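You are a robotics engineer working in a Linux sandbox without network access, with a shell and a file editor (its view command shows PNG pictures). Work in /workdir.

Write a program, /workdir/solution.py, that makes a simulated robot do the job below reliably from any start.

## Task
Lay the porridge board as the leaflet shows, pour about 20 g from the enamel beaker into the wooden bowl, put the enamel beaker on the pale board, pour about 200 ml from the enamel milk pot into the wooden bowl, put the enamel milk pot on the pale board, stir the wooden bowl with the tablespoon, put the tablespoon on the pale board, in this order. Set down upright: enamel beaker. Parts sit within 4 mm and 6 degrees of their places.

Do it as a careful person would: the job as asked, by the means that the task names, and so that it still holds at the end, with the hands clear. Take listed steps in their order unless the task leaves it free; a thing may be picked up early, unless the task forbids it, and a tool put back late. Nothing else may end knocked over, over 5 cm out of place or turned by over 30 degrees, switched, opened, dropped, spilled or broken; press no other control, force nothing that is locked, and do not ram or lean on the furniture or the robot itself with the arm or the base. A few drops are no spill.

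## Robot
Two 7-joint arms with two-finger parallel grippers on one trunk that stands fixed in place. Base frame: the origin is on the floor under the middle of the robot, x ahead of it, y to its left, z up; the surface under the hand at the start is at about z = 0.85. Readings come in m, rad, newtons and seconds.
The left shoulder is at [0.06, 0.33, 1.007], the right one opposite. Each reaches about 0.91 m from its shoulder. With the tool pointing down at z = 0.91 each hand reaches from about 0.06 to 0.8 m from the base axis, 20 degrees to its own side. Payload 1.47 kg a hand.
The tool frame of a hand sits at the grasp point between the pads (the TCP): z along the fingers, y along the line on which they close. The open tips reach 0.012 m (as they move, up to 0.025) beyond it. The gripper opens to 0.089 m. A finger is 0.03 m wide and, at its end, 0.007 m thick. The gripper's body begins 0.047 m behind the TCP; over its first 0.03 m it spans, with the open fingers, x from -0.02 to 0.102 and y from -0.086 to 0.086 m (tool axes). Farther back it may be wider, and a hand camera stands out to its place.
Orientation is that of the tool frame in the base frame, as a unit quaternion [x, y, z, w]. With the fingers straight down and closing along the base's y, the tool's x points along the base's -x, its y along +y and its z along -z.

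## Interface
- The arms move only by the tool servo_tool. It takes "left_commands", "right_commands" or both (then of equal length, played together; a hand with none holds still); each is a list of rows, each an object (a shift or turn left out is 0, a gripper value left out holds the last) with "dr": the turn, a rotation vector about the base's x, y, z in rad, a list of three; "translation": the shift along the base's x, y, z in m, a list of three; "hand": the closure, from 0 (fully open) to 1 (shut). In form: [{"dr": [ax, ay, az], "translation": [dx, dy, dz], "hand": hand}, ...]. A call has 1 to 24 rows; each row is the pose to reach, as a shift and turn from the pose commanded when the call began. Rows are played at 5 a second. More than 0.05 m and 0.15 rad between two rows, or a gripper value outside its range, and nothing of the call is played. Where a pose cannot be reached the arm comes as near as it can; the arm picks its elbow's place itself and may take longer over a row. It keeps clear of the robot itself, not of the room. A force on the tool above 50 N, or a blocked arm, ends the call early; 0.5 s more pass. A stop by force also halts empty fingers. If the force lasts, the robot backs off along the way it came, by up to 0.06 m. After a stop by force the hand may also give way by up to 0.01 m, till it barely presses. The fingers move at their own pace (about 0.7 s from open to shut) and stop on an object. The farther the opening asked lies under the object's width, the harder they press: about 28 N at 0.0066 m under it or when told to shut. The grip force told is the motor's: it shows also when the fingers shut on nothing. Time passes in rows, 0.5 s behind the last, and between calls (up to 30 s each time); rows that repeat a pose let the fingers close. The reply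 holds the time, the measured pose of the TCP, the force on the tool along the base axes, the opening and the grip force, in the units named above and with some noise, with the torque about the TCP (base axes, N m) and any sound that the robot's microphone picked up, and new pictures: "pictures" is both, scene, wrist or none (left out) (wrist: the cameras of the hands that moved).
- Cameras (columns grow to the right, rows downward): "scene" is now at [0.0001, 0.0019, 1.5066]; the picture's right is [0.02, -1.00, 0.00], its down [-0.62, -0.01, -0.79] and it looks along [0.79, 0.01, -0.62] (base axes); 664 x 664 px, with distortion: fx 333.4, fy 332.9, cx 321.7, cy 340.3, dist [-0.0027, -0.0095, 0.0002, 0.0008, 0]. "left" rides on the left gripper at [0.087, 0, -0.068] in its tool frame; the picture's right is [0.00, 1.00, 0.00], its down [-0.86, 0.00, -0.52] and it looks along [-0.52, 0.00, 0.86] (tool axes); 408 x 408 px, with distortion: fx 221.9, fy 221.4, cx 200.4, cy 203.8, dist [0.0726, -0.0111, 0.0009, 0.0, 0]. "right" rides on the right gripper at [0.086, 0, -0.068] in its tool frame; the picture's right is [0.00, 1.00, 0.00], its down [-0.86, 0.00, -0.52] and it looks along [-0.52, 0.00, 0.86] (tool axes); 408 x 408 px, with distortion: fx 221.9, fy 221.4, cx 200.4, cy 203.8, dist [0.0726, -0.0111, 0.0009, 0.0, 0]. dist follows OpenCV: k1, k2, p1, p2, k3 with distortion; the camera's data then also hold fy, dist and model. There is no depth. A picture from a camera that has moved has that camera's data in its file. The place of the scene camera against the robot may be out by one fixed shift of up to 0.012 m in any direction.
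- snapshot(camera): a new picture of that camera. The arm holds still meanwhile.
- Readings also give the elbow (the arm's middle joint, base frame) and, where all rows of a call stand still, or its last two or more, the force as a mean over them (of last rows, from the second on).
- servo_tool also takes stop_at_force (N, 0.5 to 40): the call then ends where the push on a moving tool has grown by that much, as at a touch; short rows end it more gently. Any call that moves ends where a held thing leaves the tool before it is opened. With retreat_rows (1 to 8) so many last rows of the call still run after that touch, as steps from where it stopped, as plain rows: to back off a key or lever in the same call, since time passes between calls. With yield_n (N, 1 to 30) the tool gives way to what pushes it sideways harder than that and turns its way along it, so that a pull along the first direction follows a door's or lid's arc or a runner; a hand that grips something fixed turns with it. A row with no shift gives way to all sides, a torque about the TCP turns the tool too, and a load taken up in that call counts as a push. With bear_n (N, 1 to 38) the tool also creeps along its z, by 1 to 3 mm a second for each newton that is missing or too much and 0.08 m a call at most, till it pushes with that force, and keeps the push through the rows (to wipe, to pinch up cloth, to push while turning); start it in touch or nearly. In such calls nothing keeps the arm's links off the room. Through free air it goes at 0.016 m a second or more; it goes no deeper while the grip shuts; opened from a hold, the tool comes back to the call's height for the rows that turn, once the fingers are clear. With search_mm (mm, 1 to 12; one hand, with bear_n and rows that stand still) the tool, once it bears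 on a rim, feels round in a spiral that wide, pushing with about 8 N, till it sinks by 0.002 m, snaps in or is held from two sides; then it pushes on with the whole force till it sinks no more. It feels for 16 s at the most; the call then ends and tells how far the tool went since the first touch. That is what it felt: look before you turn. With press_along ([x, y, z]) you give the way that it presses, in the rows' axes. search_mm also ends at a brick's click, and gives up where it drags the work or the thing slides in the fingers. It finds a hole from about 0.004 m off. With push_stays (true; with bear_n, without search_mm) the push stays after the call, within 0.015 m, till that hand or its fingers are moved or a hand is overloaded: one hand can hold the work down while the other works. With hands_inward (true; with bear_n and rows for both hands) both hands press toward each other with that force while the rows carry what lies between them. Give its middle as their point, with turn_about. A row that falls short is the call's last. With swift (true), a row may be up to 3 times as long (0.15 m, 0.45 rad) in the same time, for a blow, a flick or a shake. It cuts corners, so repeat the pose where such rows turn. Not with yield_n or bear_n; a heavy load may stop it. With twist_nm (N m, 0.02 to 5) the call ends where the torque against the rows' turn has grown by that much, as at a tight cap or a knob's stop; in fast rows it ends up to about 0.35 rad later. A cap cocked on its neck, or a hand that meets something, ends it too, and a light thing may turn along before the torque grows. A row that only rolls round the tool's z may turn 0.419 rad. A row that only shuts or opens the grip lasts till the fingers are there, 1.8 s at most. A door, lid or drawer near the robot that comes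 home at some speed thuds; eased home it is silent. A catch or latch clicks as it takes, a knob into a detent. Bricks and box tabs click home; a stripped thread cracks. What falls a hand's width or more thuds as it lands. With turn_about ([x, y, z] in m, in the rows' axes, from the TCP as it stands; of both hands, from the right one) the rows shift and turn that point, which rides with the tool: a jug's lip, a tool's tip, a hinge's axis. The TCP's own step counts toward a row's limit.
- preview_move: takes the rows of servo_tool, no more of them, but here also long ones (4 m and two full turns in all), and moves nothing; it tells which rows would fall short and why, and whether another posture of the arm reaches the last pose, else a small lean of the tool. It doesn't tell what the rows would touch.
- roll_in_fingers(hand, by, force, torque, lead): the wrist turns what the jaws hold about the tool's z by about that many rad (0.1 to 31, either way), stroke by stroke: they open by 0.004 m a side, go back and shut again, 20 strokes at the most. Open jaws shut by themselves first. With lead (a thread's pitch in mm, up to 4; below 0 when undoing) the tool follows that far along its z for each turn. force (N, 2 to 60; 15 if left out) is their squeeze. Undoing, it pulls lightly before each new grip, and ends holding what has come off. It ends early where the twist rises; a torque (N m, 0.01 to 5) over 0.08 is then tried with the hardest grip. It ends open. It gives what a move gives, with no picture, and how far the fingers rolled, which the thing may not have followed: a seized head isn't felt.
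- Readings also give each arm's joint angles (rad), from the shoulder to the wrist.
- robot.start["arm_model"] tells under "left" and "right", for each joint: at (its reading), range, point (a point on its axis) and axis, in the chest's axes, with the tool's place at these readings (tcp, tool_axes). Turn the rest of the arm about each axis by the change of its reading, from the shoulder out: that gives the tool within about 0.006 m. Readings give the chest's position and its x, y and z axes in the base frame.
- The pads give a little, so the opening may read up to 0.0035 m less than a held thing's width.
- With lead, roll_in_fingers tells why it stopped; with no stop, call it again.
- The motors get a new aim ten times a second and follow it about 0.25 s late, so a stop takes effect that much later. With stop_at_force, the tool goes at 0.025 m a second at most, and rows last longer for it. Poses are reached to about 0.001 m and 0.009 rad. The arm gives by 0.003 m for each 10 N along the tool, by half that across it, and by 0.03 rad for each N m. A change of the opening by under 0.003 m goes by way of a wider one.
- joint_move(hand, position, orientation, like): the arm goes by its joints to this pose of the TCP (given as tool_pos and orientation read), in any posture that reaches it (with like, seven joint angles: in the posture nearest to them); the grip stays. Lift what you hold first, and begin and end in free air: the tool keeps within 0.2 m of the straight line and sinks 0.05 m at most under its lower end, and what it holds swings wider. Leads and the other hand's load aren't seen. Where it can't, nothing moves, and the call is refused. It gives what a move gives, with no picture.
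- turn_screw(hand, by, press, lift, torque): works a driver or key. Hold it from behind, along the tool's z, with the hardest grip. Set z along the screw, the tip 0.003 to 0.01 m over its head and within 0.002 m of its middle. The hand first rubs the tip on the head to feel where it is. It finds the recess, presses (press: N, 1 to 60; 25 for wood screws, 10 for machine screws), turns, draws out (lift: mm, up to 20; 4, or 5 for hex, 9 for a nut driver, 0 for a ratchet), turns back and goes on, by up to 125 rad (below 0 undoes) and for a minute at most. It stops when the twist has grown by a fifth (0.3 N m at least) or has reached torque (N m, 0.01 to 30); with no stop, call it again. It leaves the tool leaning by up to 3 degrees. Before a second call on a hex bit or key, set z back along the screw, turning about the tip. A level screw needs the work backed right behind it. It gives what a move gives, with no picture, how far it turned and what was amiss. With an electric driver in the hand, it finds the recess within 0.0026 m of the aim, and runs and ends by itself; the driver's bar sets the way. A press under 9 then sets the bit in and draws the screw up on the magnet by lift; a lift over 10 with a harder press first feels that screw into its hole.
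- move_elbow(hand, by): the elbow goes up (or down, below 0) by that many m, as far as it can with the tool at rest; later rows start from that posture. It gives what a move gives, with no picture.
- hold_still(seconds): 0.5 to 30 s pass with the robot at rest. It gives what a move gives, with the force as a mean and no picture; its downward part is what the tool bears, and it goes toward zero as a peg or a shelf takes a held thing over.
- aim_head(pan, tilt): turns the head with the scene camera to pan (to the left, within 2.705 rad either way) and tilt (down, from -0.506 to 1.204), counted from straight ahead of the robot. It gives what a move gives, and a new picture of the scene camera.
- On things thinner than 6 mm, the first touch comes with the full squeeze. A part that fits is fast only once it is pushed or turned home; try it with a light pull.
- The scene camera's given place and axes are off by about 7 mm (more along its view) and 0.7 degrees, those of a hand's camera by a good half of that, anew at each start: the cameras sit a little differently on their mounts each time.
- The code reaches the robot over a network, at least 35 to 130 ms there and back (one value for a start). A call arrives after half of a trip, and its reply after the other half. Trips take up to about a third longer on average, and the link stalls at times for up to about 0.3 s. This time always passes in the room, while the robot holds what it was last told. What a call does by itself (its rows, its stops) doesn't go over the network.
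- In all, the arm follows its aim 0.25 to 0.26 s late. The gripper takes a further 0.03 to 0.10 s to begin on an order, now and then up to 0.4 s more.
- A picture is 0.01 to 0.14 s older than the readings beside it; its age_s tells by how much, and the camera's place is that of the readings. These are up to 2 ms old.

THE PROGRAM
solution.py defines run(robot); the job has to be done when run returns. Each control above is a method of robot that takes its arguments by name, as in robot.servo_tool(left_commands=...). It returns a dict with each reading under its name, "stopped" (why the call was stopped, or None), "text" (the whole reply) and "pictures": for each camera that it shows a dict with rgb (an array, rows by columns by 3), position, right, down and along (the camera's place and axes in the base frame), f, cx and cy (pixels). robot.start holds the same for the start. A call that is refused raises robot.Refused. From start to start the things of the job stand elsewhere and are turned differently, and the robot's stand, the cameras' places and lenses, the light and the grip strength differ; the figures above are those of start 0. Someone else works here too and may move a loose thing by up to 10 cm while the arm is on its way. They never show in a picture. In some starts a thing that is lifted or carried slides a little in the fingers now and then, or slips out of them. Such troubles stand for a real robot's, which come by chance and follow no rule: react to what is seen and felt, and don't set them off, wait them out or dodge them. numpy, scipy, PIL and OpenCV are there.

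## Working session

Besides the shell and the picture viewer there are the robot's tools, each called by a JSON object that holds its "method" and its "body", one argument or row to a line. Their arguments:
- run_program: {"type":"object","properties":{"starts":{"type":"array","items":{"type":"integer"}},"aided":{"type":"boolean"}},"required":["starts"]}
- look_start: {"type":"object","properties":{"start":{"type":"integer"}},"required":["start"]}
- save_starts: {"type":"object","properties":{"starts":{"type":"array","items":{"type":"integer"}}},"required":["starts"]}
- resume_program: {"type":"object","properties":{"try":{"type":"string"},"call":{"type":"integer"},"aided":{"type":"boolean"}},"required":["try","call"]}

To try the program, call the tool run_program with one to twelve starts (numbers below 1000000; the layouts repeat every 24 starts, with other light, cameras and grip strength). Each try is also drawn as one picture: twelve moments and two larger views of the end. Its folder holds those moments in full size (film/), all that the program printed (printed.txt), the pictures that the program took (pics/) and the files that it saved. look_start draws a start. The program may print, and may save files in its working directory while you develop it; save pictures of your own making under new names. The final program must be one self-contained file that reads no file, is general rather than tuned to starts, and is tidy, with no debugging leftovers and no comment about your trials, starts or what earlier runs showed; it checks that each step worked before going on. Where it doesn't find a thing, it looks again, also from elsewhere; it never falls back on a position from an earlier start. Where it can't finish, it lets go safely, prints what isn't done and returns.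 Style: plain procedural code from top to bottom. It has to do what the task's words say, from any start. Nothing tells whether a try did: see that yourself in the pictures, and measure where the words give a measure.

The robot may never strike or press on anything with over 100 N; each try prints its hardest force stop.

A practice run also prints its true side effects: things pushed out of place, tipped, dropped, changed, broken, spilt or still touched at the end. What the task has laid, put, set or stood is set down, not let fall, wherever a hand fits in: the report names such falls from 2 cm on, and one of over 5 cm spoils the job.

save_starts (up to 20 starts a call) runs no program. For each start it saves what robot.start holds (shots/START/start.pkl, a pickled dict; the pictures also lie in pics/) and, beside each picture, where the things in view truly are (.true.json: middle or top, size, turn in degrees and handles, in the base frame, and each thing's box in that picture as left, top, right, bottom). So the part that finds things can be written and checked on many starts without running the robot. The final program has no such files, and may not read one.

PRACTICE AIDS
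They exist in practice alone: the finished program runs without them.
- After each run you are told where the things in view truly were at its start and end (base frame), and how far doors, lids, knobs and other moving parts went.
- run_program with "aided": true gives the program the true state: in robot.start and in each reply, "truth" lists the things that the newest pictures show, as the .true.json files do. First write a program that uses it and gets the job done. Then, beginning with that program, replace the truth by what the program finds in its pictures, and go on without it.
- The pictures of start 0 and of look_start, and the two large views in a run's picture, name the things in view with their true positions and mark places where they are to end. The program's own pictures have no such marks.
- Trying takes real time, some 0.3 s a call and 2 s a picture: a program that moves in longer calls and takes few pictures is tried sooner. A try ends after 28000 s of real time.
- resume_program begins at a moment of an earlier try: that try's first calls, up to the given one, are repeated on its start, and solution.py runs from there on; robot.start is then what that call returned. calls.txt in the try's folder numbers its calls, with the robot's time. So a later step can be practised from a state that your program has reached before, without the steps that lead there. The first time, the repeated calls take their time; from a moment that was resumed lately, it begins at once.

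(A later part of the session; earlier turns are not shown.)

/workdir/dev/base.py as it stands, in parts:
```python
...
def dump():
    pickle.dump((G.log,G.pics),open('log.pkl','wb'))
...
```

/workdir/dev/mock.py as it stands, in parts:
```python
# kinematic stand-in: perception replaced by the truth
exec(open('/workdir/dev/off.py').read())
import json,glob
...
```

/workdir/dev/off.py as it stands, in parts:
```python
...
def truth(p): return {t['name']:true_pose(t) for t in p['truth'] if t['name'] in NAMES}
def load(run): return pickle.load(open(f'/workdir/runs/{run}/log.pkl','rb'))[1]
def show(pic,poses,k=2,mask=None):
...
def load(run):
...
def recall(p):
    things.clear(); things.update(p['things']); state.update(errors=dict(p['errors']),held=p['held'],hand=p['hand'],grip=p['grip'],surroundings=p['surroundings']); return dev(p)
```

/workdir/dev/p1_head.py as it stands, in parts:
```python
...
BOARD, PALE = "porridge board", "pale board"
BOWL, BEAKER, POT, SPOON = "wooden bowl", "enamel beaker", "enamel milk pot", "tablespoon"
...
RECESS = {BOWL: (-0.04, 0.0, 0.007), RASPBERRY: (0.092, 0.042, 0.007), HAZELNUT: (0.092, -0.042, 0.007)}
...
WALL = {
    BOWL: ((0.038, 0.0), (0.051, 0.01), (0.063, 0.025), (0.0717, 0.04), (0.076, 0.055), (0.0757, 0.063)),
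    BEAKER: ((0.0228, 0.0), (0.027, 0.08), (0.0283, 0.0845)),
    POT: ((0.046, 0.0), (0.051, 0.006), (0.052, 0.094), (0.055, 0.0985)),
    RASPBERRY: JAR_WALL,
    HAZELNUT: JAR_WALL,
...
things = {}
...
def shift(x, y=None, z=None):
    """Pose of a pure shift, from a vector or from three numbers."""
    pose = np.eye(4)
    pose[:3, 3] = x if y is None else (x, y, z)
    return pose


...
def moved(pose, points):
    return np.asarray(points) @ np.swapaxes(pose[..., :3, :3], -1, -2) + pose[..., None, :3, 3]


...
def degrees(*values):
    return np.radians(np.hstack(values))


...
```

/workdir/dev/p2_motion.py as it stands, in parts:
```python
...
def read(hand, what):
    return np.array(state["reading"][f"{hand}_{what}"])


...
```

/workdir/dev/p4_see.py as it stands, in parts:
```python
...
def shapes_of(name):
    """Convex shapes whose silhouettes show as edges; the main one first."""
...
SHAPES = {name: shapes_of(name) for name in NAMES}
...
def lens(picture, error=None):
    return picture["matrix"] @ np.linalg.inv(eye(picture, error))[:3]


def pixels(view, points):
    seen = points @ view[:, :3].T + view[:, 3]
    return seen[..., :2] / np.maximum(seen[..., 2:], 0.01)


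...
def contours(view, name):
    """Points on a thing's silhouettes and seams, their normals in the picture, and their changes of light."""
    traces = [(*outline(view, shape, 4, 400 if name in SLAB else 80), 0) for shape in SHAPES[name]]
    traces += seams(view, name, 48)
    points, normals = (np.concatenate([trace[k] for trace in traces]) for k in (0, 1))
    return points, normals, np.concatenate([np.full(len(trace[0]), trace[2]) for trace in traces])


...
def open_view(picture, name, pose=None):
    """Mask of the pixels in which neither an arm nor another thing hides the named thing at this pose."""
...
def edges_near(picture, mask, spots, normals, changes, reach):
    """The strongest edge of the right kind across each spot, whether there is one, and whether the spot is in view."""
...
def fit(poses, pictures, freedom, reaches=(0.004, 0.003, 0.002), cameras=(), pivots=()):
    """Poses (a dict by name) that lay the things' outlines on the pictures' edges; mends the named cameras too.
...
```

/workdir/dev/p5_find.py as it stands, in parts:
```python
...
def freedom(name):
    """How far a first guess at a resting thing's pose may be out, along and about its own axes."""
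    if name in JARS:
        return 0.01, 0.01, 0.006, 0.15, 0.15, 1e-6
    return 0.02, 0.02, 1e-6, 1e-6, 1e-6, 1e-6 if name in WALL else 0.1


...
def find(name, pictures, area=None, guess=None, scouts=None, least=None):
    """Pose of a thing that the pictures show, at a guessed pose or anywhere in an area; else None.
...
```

View /tmp/m0.png

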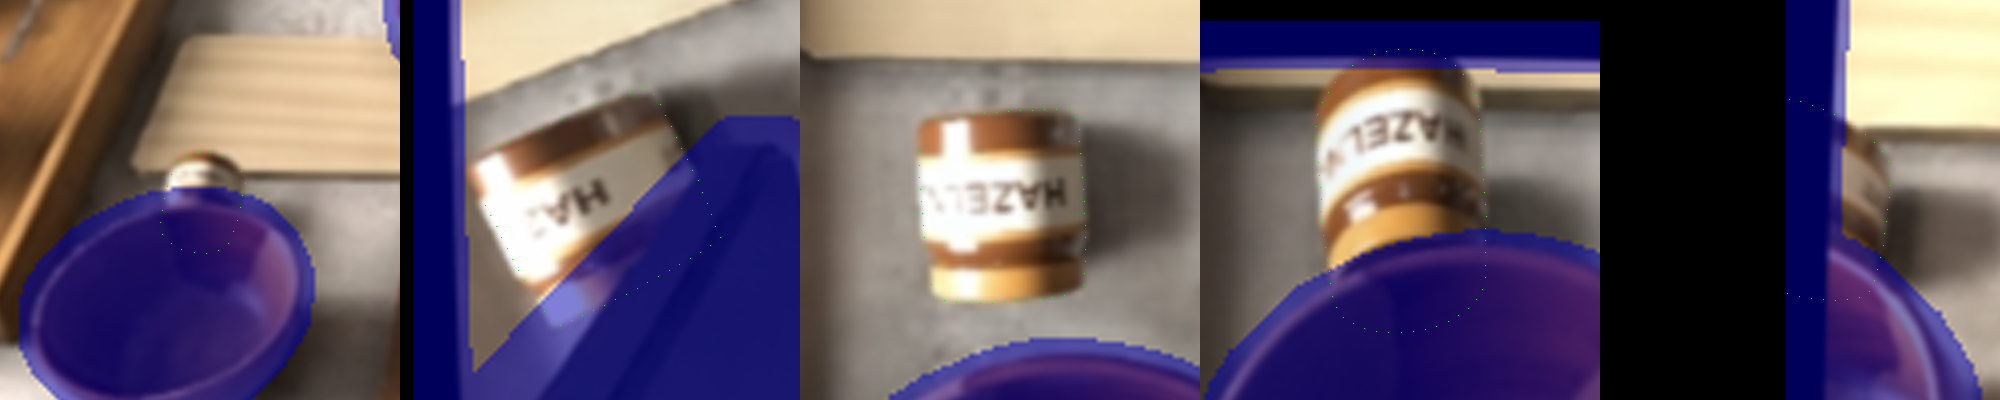

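```bash
cd /workdir; cat > /tmp/b1.py <<'E'
import pickle,sys,glob,numpy as np
np.set_printoptions(precision=1,suppress=True)
for d in sorted(glob.glob('/workdir/runs/019_*')):
    try: L,P=pickle.load(open(d+'/log.pkl','rb'))
    except Exception as e: print(d,'no log',repr(e)[:50]); continue
    out=[];last=None
    for p in P:
        T={t['name']:t for t in p['truth'] or []}
        if 'wooden bowl' in T and 'porridge board' in T:
            b=T['porridge board']; w=T['wooden bowl']; a=np.radians(b['yaw'])
            e=(np.array(w['centre'][:2])-b['centre'][:2]+0.04*np.array([np.cos(a),np.sin(a)]))*1000
            if np.hypot(*e)<15 and p['held']!='wooden bowl':
                cur=np.r_[e,np.array(b['centre'][:2])*1000]
                if last is None or np.abs(cur-last).max()>0.7: out.append(f"[{p['tag']} {str(p['held'])[-6:]}] e={e} board d={cur[2:]-(last if last is not None else cur)[2:]}"); last=cur
    print(d[-11:]); [print('    ',o) for o in out]
E
python /tmp/b1.py; ls -la runs/019_start25; grep -h "in place? wooden\|lowered wooden" runs/019_*/printed.txt | cut -c1-170
```

```text
/workdir/runs/019_start25 no log FileNotFoundError(2, 'No such file or directory')
/workdir/runs/019_start29 no log FileNotFoundError(2, 'No such file or directory')
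/workdir/runs/019_start34 no log FileNotFoundError(2, 'No such file or directory')
/workdir/runs/019_start40 no log FileNotFoundError(2, 'No such file or directory')
/workdir/runs/019_start41 no log FileNotFoundError(2, 'No such file or directory')
/workdir/runs/019_start44 no log FileNotFoundError(2, 'No such file or directory')
/workdir/runs/019_start46 no log FileNotFoundError(2, 'No such file or directory')
/workdir/runs/019_start50 no log FileNotFoundError(2, 'No such file or directory')
/workdir/runs/019_start51 no log FileNotFoundError(2, 'No such file or directory')
/workdir/runs/019_start55 no log FileNotFoundError(2, 'No such file or directory')
/workdir/runs/019_start57 no log FileNotFoundError(2, 'No such file or directory')
/workdir/runs/019_start63 no log FileNotFoundError(2, 'No such file or directory')
total 5244
drwxr-xr-x  2 agent agent    4096 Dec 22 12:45 .
drwxr-xr-x 82 agent agent    4096 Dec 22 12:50 ..
-rw-r--r--  1 agent agent   15301 Jan  1  1970 calls.txt
-rw-r--r--  1 agent agent 1077373 Jan  1  1970 film.png
-rw-r--r--  1 agent agent   58646 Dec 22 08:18 printed.txt
-rw-r--r--  1 agent agent 4105857 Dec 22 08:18 saves.pkl
-rw-r--r--  1 agent agent   92681 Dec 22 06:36 solution.py
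[57 124|460] lowered wooden bowl 0.0005 [0.0003 0.0002] True
[65 136|484] in place? wooden bowl True [-0.0408  0.      0.007 ] | err mm [-0.4  1.4 -0.5] yaw 1/-96 tilt 0.0/0 | err mm [ 0.3 -0.4  0. ] yaw -89/-89 tilt 0.0/0
[536 2772|6097] in place? wooden bowl True [-0.0384 -0.0001  0.007 ] | err mm [ 0.1  0.1 -0.5] yaw 1/-97 tilt 0.0/0 | err mm [ 0.6 -0.3  0. ] yaw -91/-91 tilt 0.0/0
[71 142|493] lowered wooden bowl -0.0008 [-0.0001 -0.0003] True
[79 152|513] in place? wooden bowl True [-0.0422 -0.0011  0.007 ] | err mm [-0.5  2.5 -0.5] yaw 2/-86 tilt 0.0/0 | err mm [-0.2  0.5  0. ] yaw -87/-87 tilt 0.0/0
[194 358|947] in place? wooden bowl True [-0.0409 -0.0005  0.007 ] | err mm [-0.5  2.4 -0.5] yaw 2/-87 tilt 0.0/0 | err mm [-0.2  1.6  0. ] yaw -89/-89 tilt 0.0/0
[674 3457|6866] in place? wooden bowl True [-0.0409 -0.0004  0.007 ] | err mm [-0.6  2.3 -0.5] yaw 2/-87 tilt 0.0/0 | err mm [-0.4  1.4  0. ] yaw -89/-89 tilt 0.0/0
[57 128|413] lowered wooden bowl 0.0000 [0.0002 0.0008] True
[65 139|441] in place? wooden bowl True [-0.0421  0.0013  0.007 ] | err mm [-0.1  0.8 -0.5] yaw 0/-80 tilt 0.0/0 | err mm [-0.4 -1.2 -0. ] yaw -90/-90 tilt 0.0/0
[546 3378|6746] in place? wooden bowl True [-0.042   0.0012  0.007 ] | err mm [-0.7  0.6 -0.5] yaw 0/-80 tilt 0.0/0 | err mm [ 0.  -1.4 -0. ] yaw -90/-90 tilt 0.0/0
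[70 143|508] lowered wooden bowl 0.0002 [-0.0001  0.0004] True
[78 154|529] in place? wooden bowl True [-0.041  -0.0007  0.007 ] | err mm [ 0.1  0.6 -0.5] yaw 0/-72 tilt 0.0/0 | err mm [ 1.  -0.4 -0. ] yaw -90/-90 tilt 0.0/0
[525 2625|6169] in place? wooden bowl True [-0.0413 -0.0006  0.007 ] | err mm [ 0.3  0.7 -0.5] yaw 0/-72 tilt 0.0/0 | err mm [ 1.1 -0.6 -0. ] yaw -90/-90 tilt 0.0/0
[57 125|473] lowered wooden bowl -0.0004 [-0.0004 -0.0015] True
[65 136|495] in place? wooden bowl True [-0.0407 -0.0016  0.007 ] | err mm [-0.1  1.8 -0.5] yaw -0/-88 tilt 0.0/0 | err mm [0.5 0.1 0. ] yaw -90/-90 tilt 0.0/0
[150 308|855] in place? wooden bowl True [-0.0393 -0.0013  0.007 ] | err mm [ 0.7  1.9 -0.5] yaw -0/-89 tilt 0.0/0 | err mm [ 0.3 -0.4  0. ] yaw -92/-93 tilt 0.0/0
[461 2218|5230] in place? wooden bowl True [-0.0392 -0.0013  0.007 ] | err mm [ 0.6  2.  -0.5] yaw -0/-89 tilt 0.0/0 | err mm [ 0.3 -0.3  0. ] yaw -92/-93 tilt 0.0/0
[57 125|461] lowered wooden bowl -0.0008 [-0.0014 -0.0011] True
[65 136|484] in place? wooden bowl True [-0.0395 -0.0027  0.007 ] | err mm [-0.8  1.7 -0.5] yaw -2/-95 tilt 0.0/0 | err mm [-0.7  1.1  0. ] yaw -92/-92 tilt 0.0/0
[149 285|803] in place? wooden bowl True [-0.0374 -0.002   0.007 ] | err mm [-0.3  1.7 -0.5] yaw -2/-96 tilt 0.0/0 | err mm [0.2 0.3 0. ] yaw -94/-94 tilt 0.0/0
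[496 2363|5801] in place? wooden bowl True [-0.0376 -0.0019  0.007 ] | err mm [-0.6  2.1 -0.5] yaw -2/-96 tilt 0.0/0 | err mm [-0.2  0.4  0. ] yaw -94/-94 tilt 0.0/0
[57 125|463] lowered wooden bowl 0.0007 [-0.0003 -0.0006] True
[65 137|489] in place? wooden bowl True [-0.0394 -0.002   0.007 ] | err mm [ 0.1  2.5 -0.5] yaw 6/-84 tilt 0.0/0 | err mm [ 0.1  0.6 -0. ] yaw -174/-174 tilt 0.0/0
[534 3303|6549] in place? wooden bowl True [-0.0396 -0.0022  0.007 ] | err mm [-0.1  2.3 -0.5] yaw 6/-86 tilt 0.0/0 | err mm [0.6 0.2 0. ] yaw -176/-176 tilt 0.0/0
[57 121|465] lowered wooden bowl -0.0019 [ 0.0008 -0.0011] True
[65 131|487] in place? wooden bowl True [-0.0395 -0.0005  0.007 ] | err mm [-0.7  1.5 -0.5] yaw -2/-92 tilt 0.0/0 | err mm [ 0.3 -1.  -0. ] yaw -92/-92 tilt 0.0/0
[510 2600|5786] in place? wooden bowl True [-0.0391 -0.0007  0.007 ] | err mm [-0.9  1.3 -0.5] yaw -2/-92 tilt 0.0/0 | err mm [ 0.3 -0.8  0. ] yaw -92/-92 tilt 0.0/0
[71 147|498] lowered wooden bowl -0.0001 [ 0.0001 -0.0011] True
[79 158|518] in place? wooden bowl True [-0.04    0.0013  0.007 ] | err mm [ 0.1  1.2 -0.5] yaw -5/-92 tilt 0.0/0 | err mm [ 1.  -0.1  0. ] yaw 85/85 tilt 0.0/0
[521 2753|6247] in place? wooden bowl True [-0.0404  0.0012  0.007 ] | err mm [ 0.4 -0.4 -0.5] yaw -5/-92 tilt 0.0/0 | err mm [ 1.2 -0.3  0. ] yaw 85/85 tilt 0.0/0
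[72 152|538] lowered wooden bowl 0.0002 [-0.     -0.0007] True
[80 164|560] in place? wooden bowl True [-0.0396 -0.0006  0.007 ] | err mm [ 0.3  0.6 -0.5] yaw -18/-84 tilt 0.0/0 | err mm [ 0.6 -1.2  0. ] yaw -168/-168 tilt 0.0/0
[541 3034|6364] in place? wooden bowl True [-0.0393 -0.0003  0.007 ] | err mm [ 0.4  0.4 -0.5] yaw -18/-85 tilt 0.0/0 | err mm [ 0.9 -1.5  0. ] yaw -169/-169 tilt 0.0/0
[57 123|458] lowered wooden bowl 0.0002 [0.0015 0.0008] True
[65 135|484] in place? wooden bowl False [-0.0431  0.0002  0.007 ] | err mm [-0.2  2.1 -0.5] yaw -8/-95 tilt 0.0/0 | err mm [ 0.4  0.5 -0. ] yaw -98/-98 tilt 0.0/0
[95 177|594] lowered wooden bowl 0.0011 [-0.0001  0.0007] True
[103 188|616] in place? wooden bowl True [-0.0423 -0.0007  0.007 ] | err mm [-0.1  2.6 -0.5] yaw -9/-96 tilt 0.0/0 | err mm [ 0.4  0.6 -0. ] yaw -98/-98 tilt 0.0/0
[656 2972|6717] in place? wooden bowl True [-0.0424 -0.0007  0.007 ] | err mm [ 0.   2.7 -0.5] yaw -9/-96 tilt 0.0/0 | err mm [ 0.6  0.7 -0. ] yaw -98/-98 tilt 0.0/0
[65 141|506] lowered wooden bowl -0.0008 [ 0.0013 -0.0012] True
[73 152|528] in place? wooden bowl True [-0.0406  0.0007  0.007 ] | err mm [ 0.3  1.3 -0.5] yaw -2/-108 tilt 0.0/0 | err mm [ 0.7 -0.3  0. ] yaw -91/-91 tilt 0.0/0
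```

```bash
cd /workdir; for f in runs/01[5-9]_*/printed.txt; do a=$(grep -m1 "located wooden bowl | err" $f | sed 's/.*err mm//; s/tilt.*//'); b=$(grep -m1 "in place? wooden bowl" $f | sed 's/.*wooden bowl//; s/tilt 0.0\/0//g; s/err mm//g'); echo "${f:5:11} $a || $b"; done | cut -c1-170; ls runs/*/log.pkl
```

```text
015_start13  [-0.7 -0.3 -0.5] yaw 0/-81  ||  False [-0.0427 -0.0024  0.007 ] |  [-0.7 -0.1 -0.5] yaw -16/-96  |  [-0.  -0.1  0. ] yaw 14/14 
015_start16  [-0.9 -0.4 -0.5] yaw -0/-75  ||  True [-0.0384  0.0015  0.007 ] |  [-1.   0.5 -0.5] yaw 0/-75  |  [-0.2 -0.9  0. ] yaw -90/-90 
015_start2/  [-1.1  1.8 -0.5] yaw -0/-91  ||  True [-0.0389 -0.0003  0.007 ] |  [-0.6  1.8 -0.5] yaw -3/-92  |  [0.2 0.9 0. ] yaw -92/-92 
015_start21  [-1.7  0.7 -0.5] yaw 0/-92  ||  False [-0.0437 -0.0034  0.007 ] |  [-1.4  2.5 -0.5] yaw -0/-94  |  [-0.9  0.8 -0. ] yaw -90/-90 
015_start5/  [-1.   0.1 -0.5] yaw 0/-91  ||  True [-0.0424 -0.0009  0.007 ] |  [-0.3  0.7 -0.5] yaw 3/-89  |  [-0.4 -1.6 -0. ] yaw -87/-87 
015_start8/  [-0.5  0.1 -0.5] yaw -0/12  ||  True [-0.0377 -0.0001  0.007 ] |  [-0.5  0.2 -0.5] yaw 1/14  |  [-0.6 -0.4  0. ] yaw -89/-89 
015_start9/  [ 0.6  4.4 -0.5] yaw -0/-86  ||  True [-0.0414 -0.0001  0.007 ] |  [ 3.   6.3 -0.5] yaw -8/-96  |  [2.4 1.3 0. ] yaw -98/-98 
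016_start0/  [ 0.4  0.8 -0.5] yaw -0/-88  ||  False [-0.0435 -0.0013  0.007 ] |  [ 0.8  1.  -0.5] yaw -1/-89  |  [ 0.7 -0.5 -0. ] yaw -90/-90 
016_start10  [-1.3 -1.1 -0.5] yaw 0/-79  ||  False [-0.0443 -0.0011  0.007 ] |  [-0.9  0.5 -0.5] yaw 0/-80  |  [-0.8 -0.8 -0. ] yaw -90/-90 
016_start21  [-1.2  0.5 -0.5] yaw 0/-92  ||  False [-0.0441 -0.0029  0.007 ] |  [-0.9  2.2 -0.5] yaw 0/-94  |  [-0.9  1.1 -0. ] yaw -90/-90 
016_start3/  || 
016_start5/  [-1.1  0.2 -0.5] yaw 0/-91  ||  True [-0.0412 -0.0016  0.007 ] |  [-1.   1.  -0.5] yaw 3/-89  |  [-0.4 -1.1 -0. ] yaw -87/-87 
016_start7/  [-2.  -0.3 -0.5] yaw -0/-93  ||  True [-0.0389 -0.0024  0.007 ] |  [-1.5  0.7 -0.5] yaw -18/-113  |  [-0.1 -0.7 -0. ] yaw -168/-168 
016_start9/  [-0.3 -1.6 -0.5] yaw 0/-86  ||  False [-0.0432  0.0001  0.007 ] |  [-0.5  0.3 -0.5] yaw -8/-95  |  [ 0.1 -1.4  0. ] yaw -98/-98 
017_start11  [-0.9  1.8 -0.5] yaw -0/-82  ||  True [-0.0416 -0.0006  0.007 ] |  [-0.2  1.9 -0.5] yaw 0/-81  |  [0.4 0.2 0. ] yaw -90/-90 
017_start12  [-0.5 -0.2 -0.5] yaw -0/93  ||  True [-0.0405  0.0013  0.007 ] |  [ 0.3  0.5 -0.5] yaw 3/96  |  [ 0.7 -1.   0. ] yaw -88/-88 
017_start13  [-0.7 -0.1 -0.5] yaw 0/-81  ||  True [-0.0403 -0.0016  0.007 ] |  [-0.8  0.  -0.5] yaw -16/-96  |  [-0.1 -0.4  0. ] yaw 14/14 
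017_start14  [-1.9 -0.9 -0.5] yaw -0/-83  ||  True [-0.0423 -0.0005  0.007 ] |  [-1.2  2.  -0.5] yaw 1/-84  |  [-0.8  0.7  0. ] yaw -89/-89 
017_start15  [-0.6  0.3 -0.5] yaw 0/-105  ||  True [-0.0405 -0.0008  0.007 ] |  [-0.2  0.5 -0.5] yaw -1/-106  |  [-0.2 -1.   0. ] yaw -91/-91 
017_start2/  [-0.9  1.8 -0.5] yaw -0/-91  ||  True [-0.0411 -0.0004  0.007 ] |  [-0.5  1.9 -0.5] yaw -3/-93  |  [0.3 0.8 0. ] yaw -92/-92 
017_start3/  [-1.4  1.1 -0.5] yaw -0/-90  ||  True [-0.0383  0.0001  0.007 ] |  [-0.5  1.1 -0.5] yaw -5/-94  |  [0.  0.2 0. ] yaw 85/85 
017_start4/  [-1.1  0.5 -0.5] yaw 0/-5  ||  True [-0.0403 -0.0005  0.007 ] |  [-1.7  1.  -0.5] yaw 8/2  |  [-1.3 -0.9 -0. ] yaw -82/-82 
017_start6/  [-0.4  0.6 -0.5] yaw 0/-96  ||  True [-0.0405  0.0005  0.007 ] |  [ 0.3  1.1 -0.5] yaw 0/-95  |  [ 0.2 -0.4 -0. ] yaw -90/-90 
017_start7/  [-2.   0.1 -0.5] yaw -0/-93  ||  True [-0.0388 -0.001   0.007 ] |  [-1.4  1.6 -0.5] yaw -18/-112  |  [-0.1 -0.4  0. ] yaw -168/-168 
017_start8/  [-0.5  0.2 -0.5] yaw 0/12  ||  True [-0.0394  0.0005  0.007 ] |  [-1.   0.8 -0.5] yaw 1/13  |  [-0.6 -0.6  0. ] yaw -89/-89 
017_start9/  [ 0.  -1.4 -0.5] yaw -0/-86  ||  True [-0.0404 -0.0009  0.007 ] |  [-0.1  0.6 -0.5] yaw -9/-94  |  [ 1.1 -0.5 -0. ] yaw -98/-98 
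018_start24  [-0.2  1.2 -0.5] yaw -0/-88  ||  True [-0.0426 -0.001   0.007 ] |  [-0.9  1.  -0.5] yaw -1/-89  |  [-0.2  0.4  0. ] yaw -90/-90 
018_start25  [-0.1  0.8 -0.5] yaw 0/-96  ||  True [-0.0403 -0.0006  0.007 ] |  [ 0.3  1.  -0.5] yaw 1/-96  |  [ 0.6 -0.3  0. ] yaw -89/-89 
018_start29  [-1.4  0.1 -0.5] yaw 0/-91  ||  True [-0.0412 -0.0011  0.007 ] |  [-0.7  2.4 -0.5] yaw 3/-89  |  [-0.6  0.3  0. ] yaw -87/-87 
018_start34  [-0.3  0.2 -0.5] yaw -0/-79  ||  True [-0.0419  0.0009  0.007 ] |  [-0.4  0.7 -0.5] yaw 0/-79  |  [-0.3 -1.2  0. ] yaw -90/-90 
018_start40  [ 0.7 -1.4 -0.5] yaw 0/-75  ||  True [-0.041 -0.001  0.007] |  [ 0.5  1.2 -0.5] yaw 0/-72  |  [ 0.8 -0.8  0. ] yaw -90/-90 
018_start41  [-0.   1.4 -0.5] yaw 0/-89  ||  True [-0.0412 -0.0012  0.007 ] |  [ 0.3  1.3 -0.5] yaw -0/-88  |  [0.5 0.2 0. ] yaw -90/-90 
018_start42  [-1.4 -0.8 -0.5] yaw -0/-173  ||  True [-0.0417 -0.001   0.007 ] |  [-1.1  1.2 -0.5] yaw 1/-174  |  [-0.3 -0.5 -0. ] yaw -89/-89 
018_start43  [-0.8  0.2 -0.5] yaw 0/163  ||  True [-0.0401 -0.0019  0.007 ] |  [-0.4  0.7 -0.5] yaw -4/159  |  [-0.2 -1.4  0. ] yaw -94/-94 
018_start44  [-1.1  1.1 -0.5] yaw 0/-94  ||  True [-0.0408 -0.0012  0.007 ] |  [-0.9  2.  -0.5] yaw -3/-95  |  [-0.2  1.3  0. ] yaw -92/-92 
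018_start45  [-0.9  0.7 -0.5] yaw -0/-92  ||  True [-0.041  -0.0005  0.007 ] |  [-0.9  1.1 -0.5] yaw -0/-94  |  [-0.3  0.2  0. ] yaw -90/-90 
018_start46  [-1.   2.4 -0.5] yaw -0/-89  ||  True [-0.0392 -0.0018  0.007 ] |  [-0.2  2.5 -0.5] yaw 6/-84  |  [ 0.   0.8 -0. ] yaw -174/-174 
018_start47  [-0.5  0.4 -0.5] yaw 0/-4  ||  True [-0.0403 -0.0007  0.007 ] |  [-0.6  0.5 -0.5] yaw -0/-4  |  [ 0.1 -0.8  0. ] yaw -90/-90 
019_start25  [-0.2  0.7 -0.5] yaw 0/-96  ||  True [-0.0408  0.      0.007 ] |  [-0.4  1.4 -0.5] yaw 1/-96  |  [ 0.3 -0.4  0. ] yaw -89/-89 
019_start29  [-1.6  2.3 -0.5] yaw 0/-91  ||  True [-0.0422 -0.0011  0.007 ] |  [-0.5  2.5 -0.5] yaw 2/-86  |  [-0.2  0.5  0. ] yaw -87/-87 
019_start34  [-0.3 -2.2 -0.5] yaw 0/-79  ||  True [-0.0421  0.0013  0.007 ] |  [-0.1  0.8 -0.5] yaw 0/-80  |  [-0.4 -1.2 -0. ] yaw -90/-90 
019_start40  [ 0.6 -0.4 -0.5] yaw 0/-75  ||  True [-0.041  -0.0007  0.007 ] |  [ 0.1  0.6 -0.5] yaw 0/-72  |  [ 1.  -0.4 -0. ] yaw -90/-90 
019_start41  [ 0.1  1.3 -0.5] yaw 0/-89  ||  True [-0.0407 -0.0016  0.007 ] |  [-0.1  1.8 -0.5] yaw -0/-88  |  [0.5 0.1 0. ] yaw -90/-90 
019_start44  [-1.   1.3 -0.5] yaw 0/-94  ||  True [-0.0395 -0.0027  0.007 ] |  [-0.8  1.7 -0.5] yaw -2/-95  |  [-0.7  1.1  0. ] yaw -92/-92 
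019_start46  [-0.8  2.5 -0.5] yaw -0/-89  ||  True [-0.0394 -0.002   0.007 ] |  [ 0.1  2.5 -0.5] yaw 6/-84  |  [ 0.1  0.6 -0. ] yaw -174/-174 
019_start50  [-1.2  0.3 -0.5] yaw 0/-91  ||  True [-0.0395 -0.0005  0.007 ] |  [-0.7  1.5 -0.5] yaw -2/-92  |  [ 0.3 -1.  -0. ] yaw -92/-92 
019_start51  [-0.1 -0.3 -0.5] yaw 0/-90  ||  True [-0.04    0.0013  0.007 ] |  [ 0.1  1.2 -0.5] yaw -5/-92  |  [ 1.  -0.1  0. ] yaw 85/85 
019_start55  [-0.7 -0.  -0.5] yaw 0/-93  ||  True [-0.0396 -0.0006  0.007 ] |  [ 0.3  0.6 -0.5] yaw -18/-84  |  [ 0.6 -1.2  0. ] yaw -168/-168 
019_start57  [-0.3  1.1 -0.5] yaw 0/-86  ||  False [-0.0431  0.0002  0.007 ] |  [-0.2  2.1 -0.5] yaw -8/-95  |  [ 0.4  0.5 -0. ] yaw -98/-98 
019_start63  [ 0.2  1.4 -0.5] yaw -0/-105  ||  True [-0.0406  0.0007  0.007 ] |  [ 0.3  1.3 -0.5] yaw -2/-108  |  [ 0.7 -0.3  0. ] yaw -91/-91 
runs/004_start0/log.pkl
runs/005_start0/log.pkl
runs/006_start0/log.pkl
runs/007_start0/log.pkl
runs/008_start0/log.pkl
runs/009_start0/log.pkl
runs/010_start0/log.pkl
runs/011_start0/log.pkl
runs/012_start0/log.pkl
runs/013_start1/log.pkl
runs/013_start16/log.pkl
runs/013_start5/log.pkl
runs/013_start8/log.pkl
runs/014_start0/log.pkl
runs/014_start1/log.pkl
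runs/014_start23/log.pkl
runs/014_start5/log.pkl
runs/016_start0/log.pkl
runs/016_start10/log.pkl
runs/016_start21/log.pkl
runs/016_start3/log.pkl
runs/016_start5/log.pkl
runs/016_start7/log.pkl
runs/016_start9/log.pkl
runs/017_start11/log.pkl
runs/017_start12/log.pkl
runs/017_start14/log.pkl
runs/017_start15/log.pkl
runs/017_start3/log.pkl
runs/017_start6/log.pkl
runs/017_start7/log.pkl
runs/017_start9/log.pkl
runs/018_start29/log.pkl
runs/018_start44/log.pkl
```

```bash
cd /workdir; grep -v "picture\|chose" runs/019_start41/printed.txt | sed -n '/STEP lay the rasp/,/STEP pour 20/p' | grep -v "rated\|lean\|lying" | cut -c1-200 | head -50
```

```text
[65 136|495] STEP lay the raspberry jar on the porridge board
[68 139|503]    there? porridge board scene 0.87 0.82
[74 151|530] located raspberry jar | err mm [ 0.6  0.3 -0. ] yaw -0/162 tilt 0.0/0
[78 169|565]    still there? raspberry jar 0.96 0.97 | err mm [ 0.6  0.3 -0. ] yaw -0/162 tilt 0.0/0
[82 175|572] grasped raspberry jar 0.0475 [ 0.0007 -0.0001 -0.0002] | err mm [ 0.6  0.3 -0. ] yaw -0/162 tilt 0.0/0
[85 176|578] hold raspberry jar best 0.0 0.0000 0.78 still 0.78
[85 176|578]    width 0.0475 | err mm [ 0.4 -0.7  0.2] yaw -0/161 tilt 0.0/0
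[86 176|582]    there? porridge board scene 0.87 0.82
[88 181|592] hold raspberry jar best -4.5 0.0000 0.54 still 0.54
[88 181|592]    width 0.0475 | err mm [ 0.5 -0.5 -0.4] yaw -30/132 tilt 0.3/0
[89 181|596]    there? porridge board scene 0.87 0.82
[91 184|602] hold raspberry jar best -1.5 0.0000 0.63 still 0.63
[91 184|602]    width 0.0475 | err mm [ 0.  -0.6  0.2] yaw -30/132 tilt 0.2/0
[94 187|608]    stopped: servo_tool stopped in row 6 (left hand): the force on the tool changed by as much as was asked; the commanded pose now lies on the row's line, as far along as the tool got
[94 187|608] move ended left stopped in row 6 (left hand): the force on the tool changed by as much as was asked; the commanded pose now lies on the row's line, as far along as the tool got 0.02902171
[94 187|608] lowered raspberry jar 0.0069 [ 0.0004 -0.0013] True
[95 205|645] felt time: 204.7
left_tool_pos: [0.5715, -0.0397, 0.8996]
left_orientation: [0.851, -0.495, 0.154, 0.087]
left_wrist_force: [3.3, -0.7, 6.8]
left_mean force: [-0.55, 0.05, 6.46]
left_ft_torque: [0.0, -0.02, -0.04]
left_width: 0.0475
left_grip_force: 24.6
left_joint angles: [0.192, 0.438, 0.445, 1.827, -0.042, 0.595, -0.454]
left_elbow: [0.2202, 0.2759, 1.2534]
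right_tool_pos: [0.3002, -0.4464, 1.1898]
 [ 0.0006 -0.0017 -0.0009]
[103 215|665] located raspberry jar | err mm [ 0.1  1.3 -0. ] yaw -30/131 tilt 0.0/0
[103 215|665] in place? raspberry jar True [0.0925 0.0415 0.007 ] | err mm [ 0.1  1.3 -0. ] yaw -30/131 tilt 0.0/0 | err mm [-0.2  0.7  0. ] yaw -91/-91 tilt 0.0/0
[103 215|665] STEP lay the hazelnut jar on the porridge board
[106 221|677]    there? porridge board scene 0.74 0.62
[112 232|698] located hazelnut jar | err mm [ 0.4  0.2 -0. ] yaw -0/29 tilt 0.0/0
[116 246|724]    still there? hazelnut jar 0.96 0.96 | err mm [ 0.4  0.2 -0. ] yaw -0/29 tilt 0.0/0
[120 252|732] grasped hazelnut jar 0.0481 [-0.0005 -0.     -0.0005] | err mm [ 0.4  0.2 -0. ] yaw -0/29 tilt 0.0/0
[123 253|737] hold hazelnut jar best 0.0 0.0000 0.89 still 0.89
[123 253|737]    width 0.0481 | err mm [ 0.6  0.3 -0.2] yaw 0/29 tilt 0.2/0
[124 253|740]    there? porridge board scene 0.75 0.62
[126 259|752] hold hazelnut jar best 0.0 0.0000 0.65 still 0.65
[126 259|752]    width 0.0478 | err mm [0.  0.2 0.5] yaw 14/36 tilt 0.3/0
[127 259|756]    there? porridge board scene 0.70 0.55
[127 259|756]    there? wooden bowl scene 0.64 0.57
[129 261|761] hold hazelnut jar best 0.0 0.0000 0.69 still 0.69
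[129 261|761]    width 0.0478 | err mm [0.2 0.4 0.3] yaw 14/36 tilt 0.3/0
[132 264|767]    stopped: servo_tool stopped in row 4 (left hand): the force on the tool changed by as much as was asked; the commanded pose now lies on the row's line, as far along as the tool got
[132 264|767] move ended left stopped in row 4 (left hand): the force on the tool changed by as much as was asked; the commanded pose now lies on the row's line, as far along as the tool got 0.0291991
[132 264|767] lowered hazelnut jar 0.0074 [0.0006 0.0001] True
[133 282|807] felt time: 281.8
left_tool_pos: [0.4883, -0.0421, 0.9013]
left_orientation: [0.911, 0.376, 0.158, -0.063]
```

```bash
cd /workdir; cat > /tmp/b2.py <<'E'
exec(open('/workdir/dev/off.py').read())
def debug(*a): pass
import os
sets=[]
for run in ['016_start0','016_start10','016_start21','016_start5','016_start7','016_start9','017_start11','017_start12','017_start14','017_start15','017_start3','017_start6','017_start7','017_start9','018_start29','018_start44']:
    txt=open(f'/workdir/runs/{run}/printed.txt').read().split('\n')
    ends=[i for i,l in enumerate(txt) if 'in place? ' in l and ('bowl' in l or 'jar' in l)]
    P=load(run)
    for e in ends:
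        name=[n for n in RECESS if n in txt[e]][0]
        idx=[int(l.split('picture')[1].split()[0]) for l in txt[:e] if '   picture' in l][-3:]
        if all(P[i]['cam']!='scene' for i in idx): sets.append((run,name,[P[i] for i in idx]))
pickle.dump(sets,open('/tmp/insp.pkl','wb')); print(len(sets))
print([t for t in sets[0][2][0]['truth'] if t['name'] in (BOWL,BOARD)])
E
python /tmp/b2.py; cat > /tmp/b3.py <<'E'
exec(open('/workdir/dev/off.py').read())
def debug(*a): pass
sets=[s for s in pickle.load(open('/tmp/insp.pkl','rb')) if s[1]==BOWL]
res={BOWL:[],BOARD:[]}; ims=[]
for k,(run,name,P) in enumerate(sets):
    pics=[recall(p) for p in P]; T={}
    for p in P: T.update(truth(p))
    things[BOWL]=T[BOWL]; things[BOARD]=T[BOARD]
    if k in (3,9): ims.append(np.hstack([show(p,{BOWL:T[BOWL],BOARD:T[BOARD]},2) for p in pics]))
    for n in res:
        for p in pics:
            v=lens(p)@T[n]; pts,nr,ch=contours(v,n); sp=pixels(v,pts); zoom=p['matrix'][0,0]/(pts@v[2,:3]+v[2,3])
            f,g,fr=edges_near(p,open_view(p,n,T[n]),sp,nr,ch,3)
            d=((f-sp)*nr).sum(1)/zoom*1000; W=moved(T[n],pts)-T[n][:3,3]
            res[n]+=list(np.c_[W,pts[:,2],d][g])
cv2.imwrite('/tmp/m0.png',cv2.resize(np.vstack(ims)[...,::-1],None,fx=0.75,fy=0.75))
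for n in res:
    R=np.array(res[n]); a=np.degrees(np.arctan2(R[:,1],R[:,0]))%360
    print(n)
    for z0,z1 in ([(0,0.02),(0.02,0.035),(0.035,0.05),(0.05,0.06),(0.06,0.07)] if n==BOWL else [(-1,0.0002),(0.0002,0.01),(0.01,0.02)]):
        print(z0,z1,[ '%d:%.1f(%d)'%(b,np.median(R[m,4]),m.sum()) for b in range(0,360,45) for m in [(R[:,3]>z0)&(R[:,3]<=z1)&(np.abs((a-b+180)%360-180)<22.5)] if m.sum()>5])
E
python /tmp/b3.py
```

```text
56
[{'name': 'porridge board', 'centre': [0.52, 0.058, 0.858], 'size': [0.28, 0.19, 0.016], 'yaw': -90.0, 'tilt': 0, 'foot_top_z': [0.85, 0.866]}, {'name': 'wooden bowl', 'centre': [0.519, 0.1, 0.889], 'size': [0.154, 0.154, 0.063], 'yaw': -89.0, 'tilt': 0, 'foot_top_z': [0.857, 0.92]}]
wooden bowl
0 0.02 []
0.02 0.035 []
0.035 0.05 []
0.05 0.06 ['45:-0.2(42)', '90:0.5(344)', '135:0.8(509)', '180:0.5(347)', '225:-0.7(148)']
0.06 0.07 ['0:-0.8(964)', '45:-1.2(931)', '90:-0.7(667)', '135:0.0(519)', '180:0.4(688)', '225:-0.8(822)', '270:-1.5(957)', '315:-1.1(950)']
porridge board
-1 0.0002 ['45:-1.6(39)', '90:-1.0(77)', '135:0.5(441)', '180:0.7(369)', '225:0.9(235)']
0.0002 0.01 ['45:0.2(53)', '90:0.2(52)', '135:0.1(43)', '180:0.0(130)', '225:0.2(996)', '270:0.2(1107)', '315:0.0(643)']
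0.01 0.02 ['0:-0.4(312)', '45:-0.4(1556)', '90:-0.6(1948)', '135:-0.2(2121)', '180:0.1(1241)', '225:0.2(2003)', '270:0.4(1933)', '315:-0.2(2043)']
```

View /tmp/m0.png

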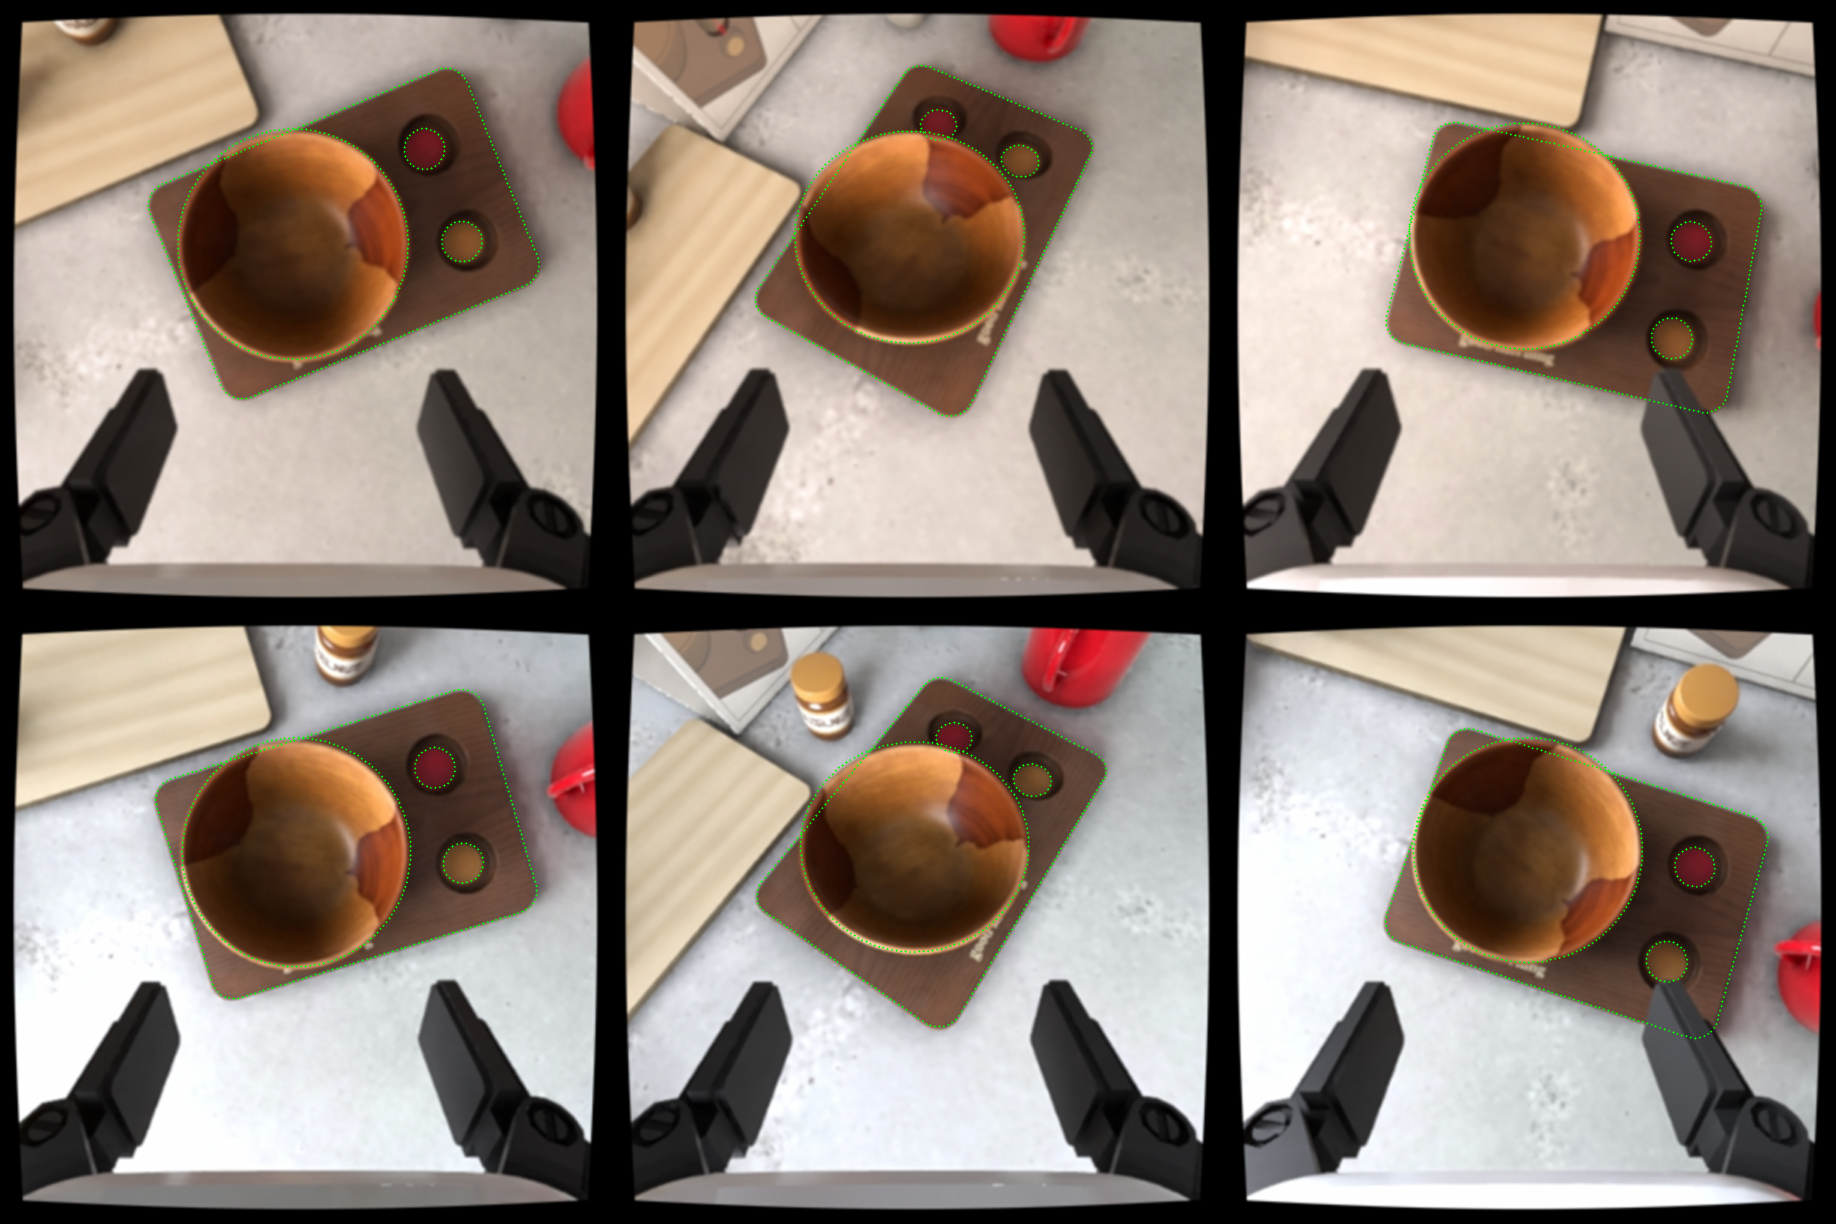

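```bash
cd /workdir; cat > /tmp/b4.py <<'E'
exec(open('/workdir/dev/off.py').read())
def debug(*a): pass
sets=[s for s in pickle.load(open('/tmp/insp.pkl','rb')) if s[1]==BOWL]
data=[]
for run,name,P in sets:
    pics=[recall(p) for p in P]; T={}
    for p in P: T.update(truth(p))
    if abs(T[BOWL][2,3]-0.857)<0.002: data.append((P[-1],pics,T))
W0=WALL[BOWL]
for belly,top,zb in (((0.076,0.055),(0.0757,0.063),0),((0.0767,0.055),(0.0746,0.063),0),((0.0767,0.055),(0.0746,0.0625),0),((0.077,0.055),(0.0742,0.063),0),((0.0767,0.054),(0.075,0.0618),0)):
    WALL[BOWL]=W0[:4]+(belly,top); SHAPES[BOWL]=shapes_of(BOWL); E=[]
    for p,pics,T in data:
        recall(p); things[BOWL]=T[BOWL]@shift(0.001,0.001,0)
        b=find(BOWL,pics,guess=things[BOWL]); things[BOWL]=b
        B=fit({BOARD:things[BOARD]},pics,{BOARD:freedom(BOARD)})[0][BOARD]
        eb=(b-T[BOWL])[:2,3]; eB=((B-T[BOARD])@shift(RECESS[BOWL]))[:2,3]; true=(T[BOWL]-T[BOARD]@shift(RECESS[BOWL]))[:2,3]
        E.append(1000*np.r_[eb,eB,eb-eB,true])
    E=np.array(E); print(belly,top,len(E),'mean',np.round(E.mean(0),2),'std',np.round(E.std(0),2))
E
python /tmp/b4.py
```

```text
(0.076, 0.055) (0.0757, 0.063) 33 mean [-0.63  1.16 -0.18 -0.37 -0.44  1.54 -0.36  0.44] std [0.73 0.74 0.73 0.81 0.5  0.48 1.02 1.63]
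(0.0767, 0.055) (0.0746, 0.063) 33 mean [-0.24 -0.11 -0.18 -0.38 -0.05  0.27 -0.36  0.44] std [0.95 0.75 0.73 0.81 0.68 0.65 1.02 1.63]
(0.0767, 0.055) (0.0746, 0.0625) 33 mean [-0.06 -0.3  -0.18 -0.38  0.12  0.08 -0.36  0.44] std [1.04 0.71 0.73 0.81 0.8  0.57 1.02 1.63]
(0.077, 0.055) (0.0742, 0.063) 33 mean [ 0.06 -0.31 -0.18 -0.38  0.24  0.07 -0.36  0.44] std [1.07 0.7  0.73 0.81 0.77 0.56 1.02 1.63]
(0.0767, 0.054) (0.075, 0.0618) 33 mean [ 0.22 -0.29 -0.18 -0.38  0.41  0.08 -0.36  0.44] std [0.99 0.76 0.73 0.81 0.78 0.56 1.02 1.63]
```

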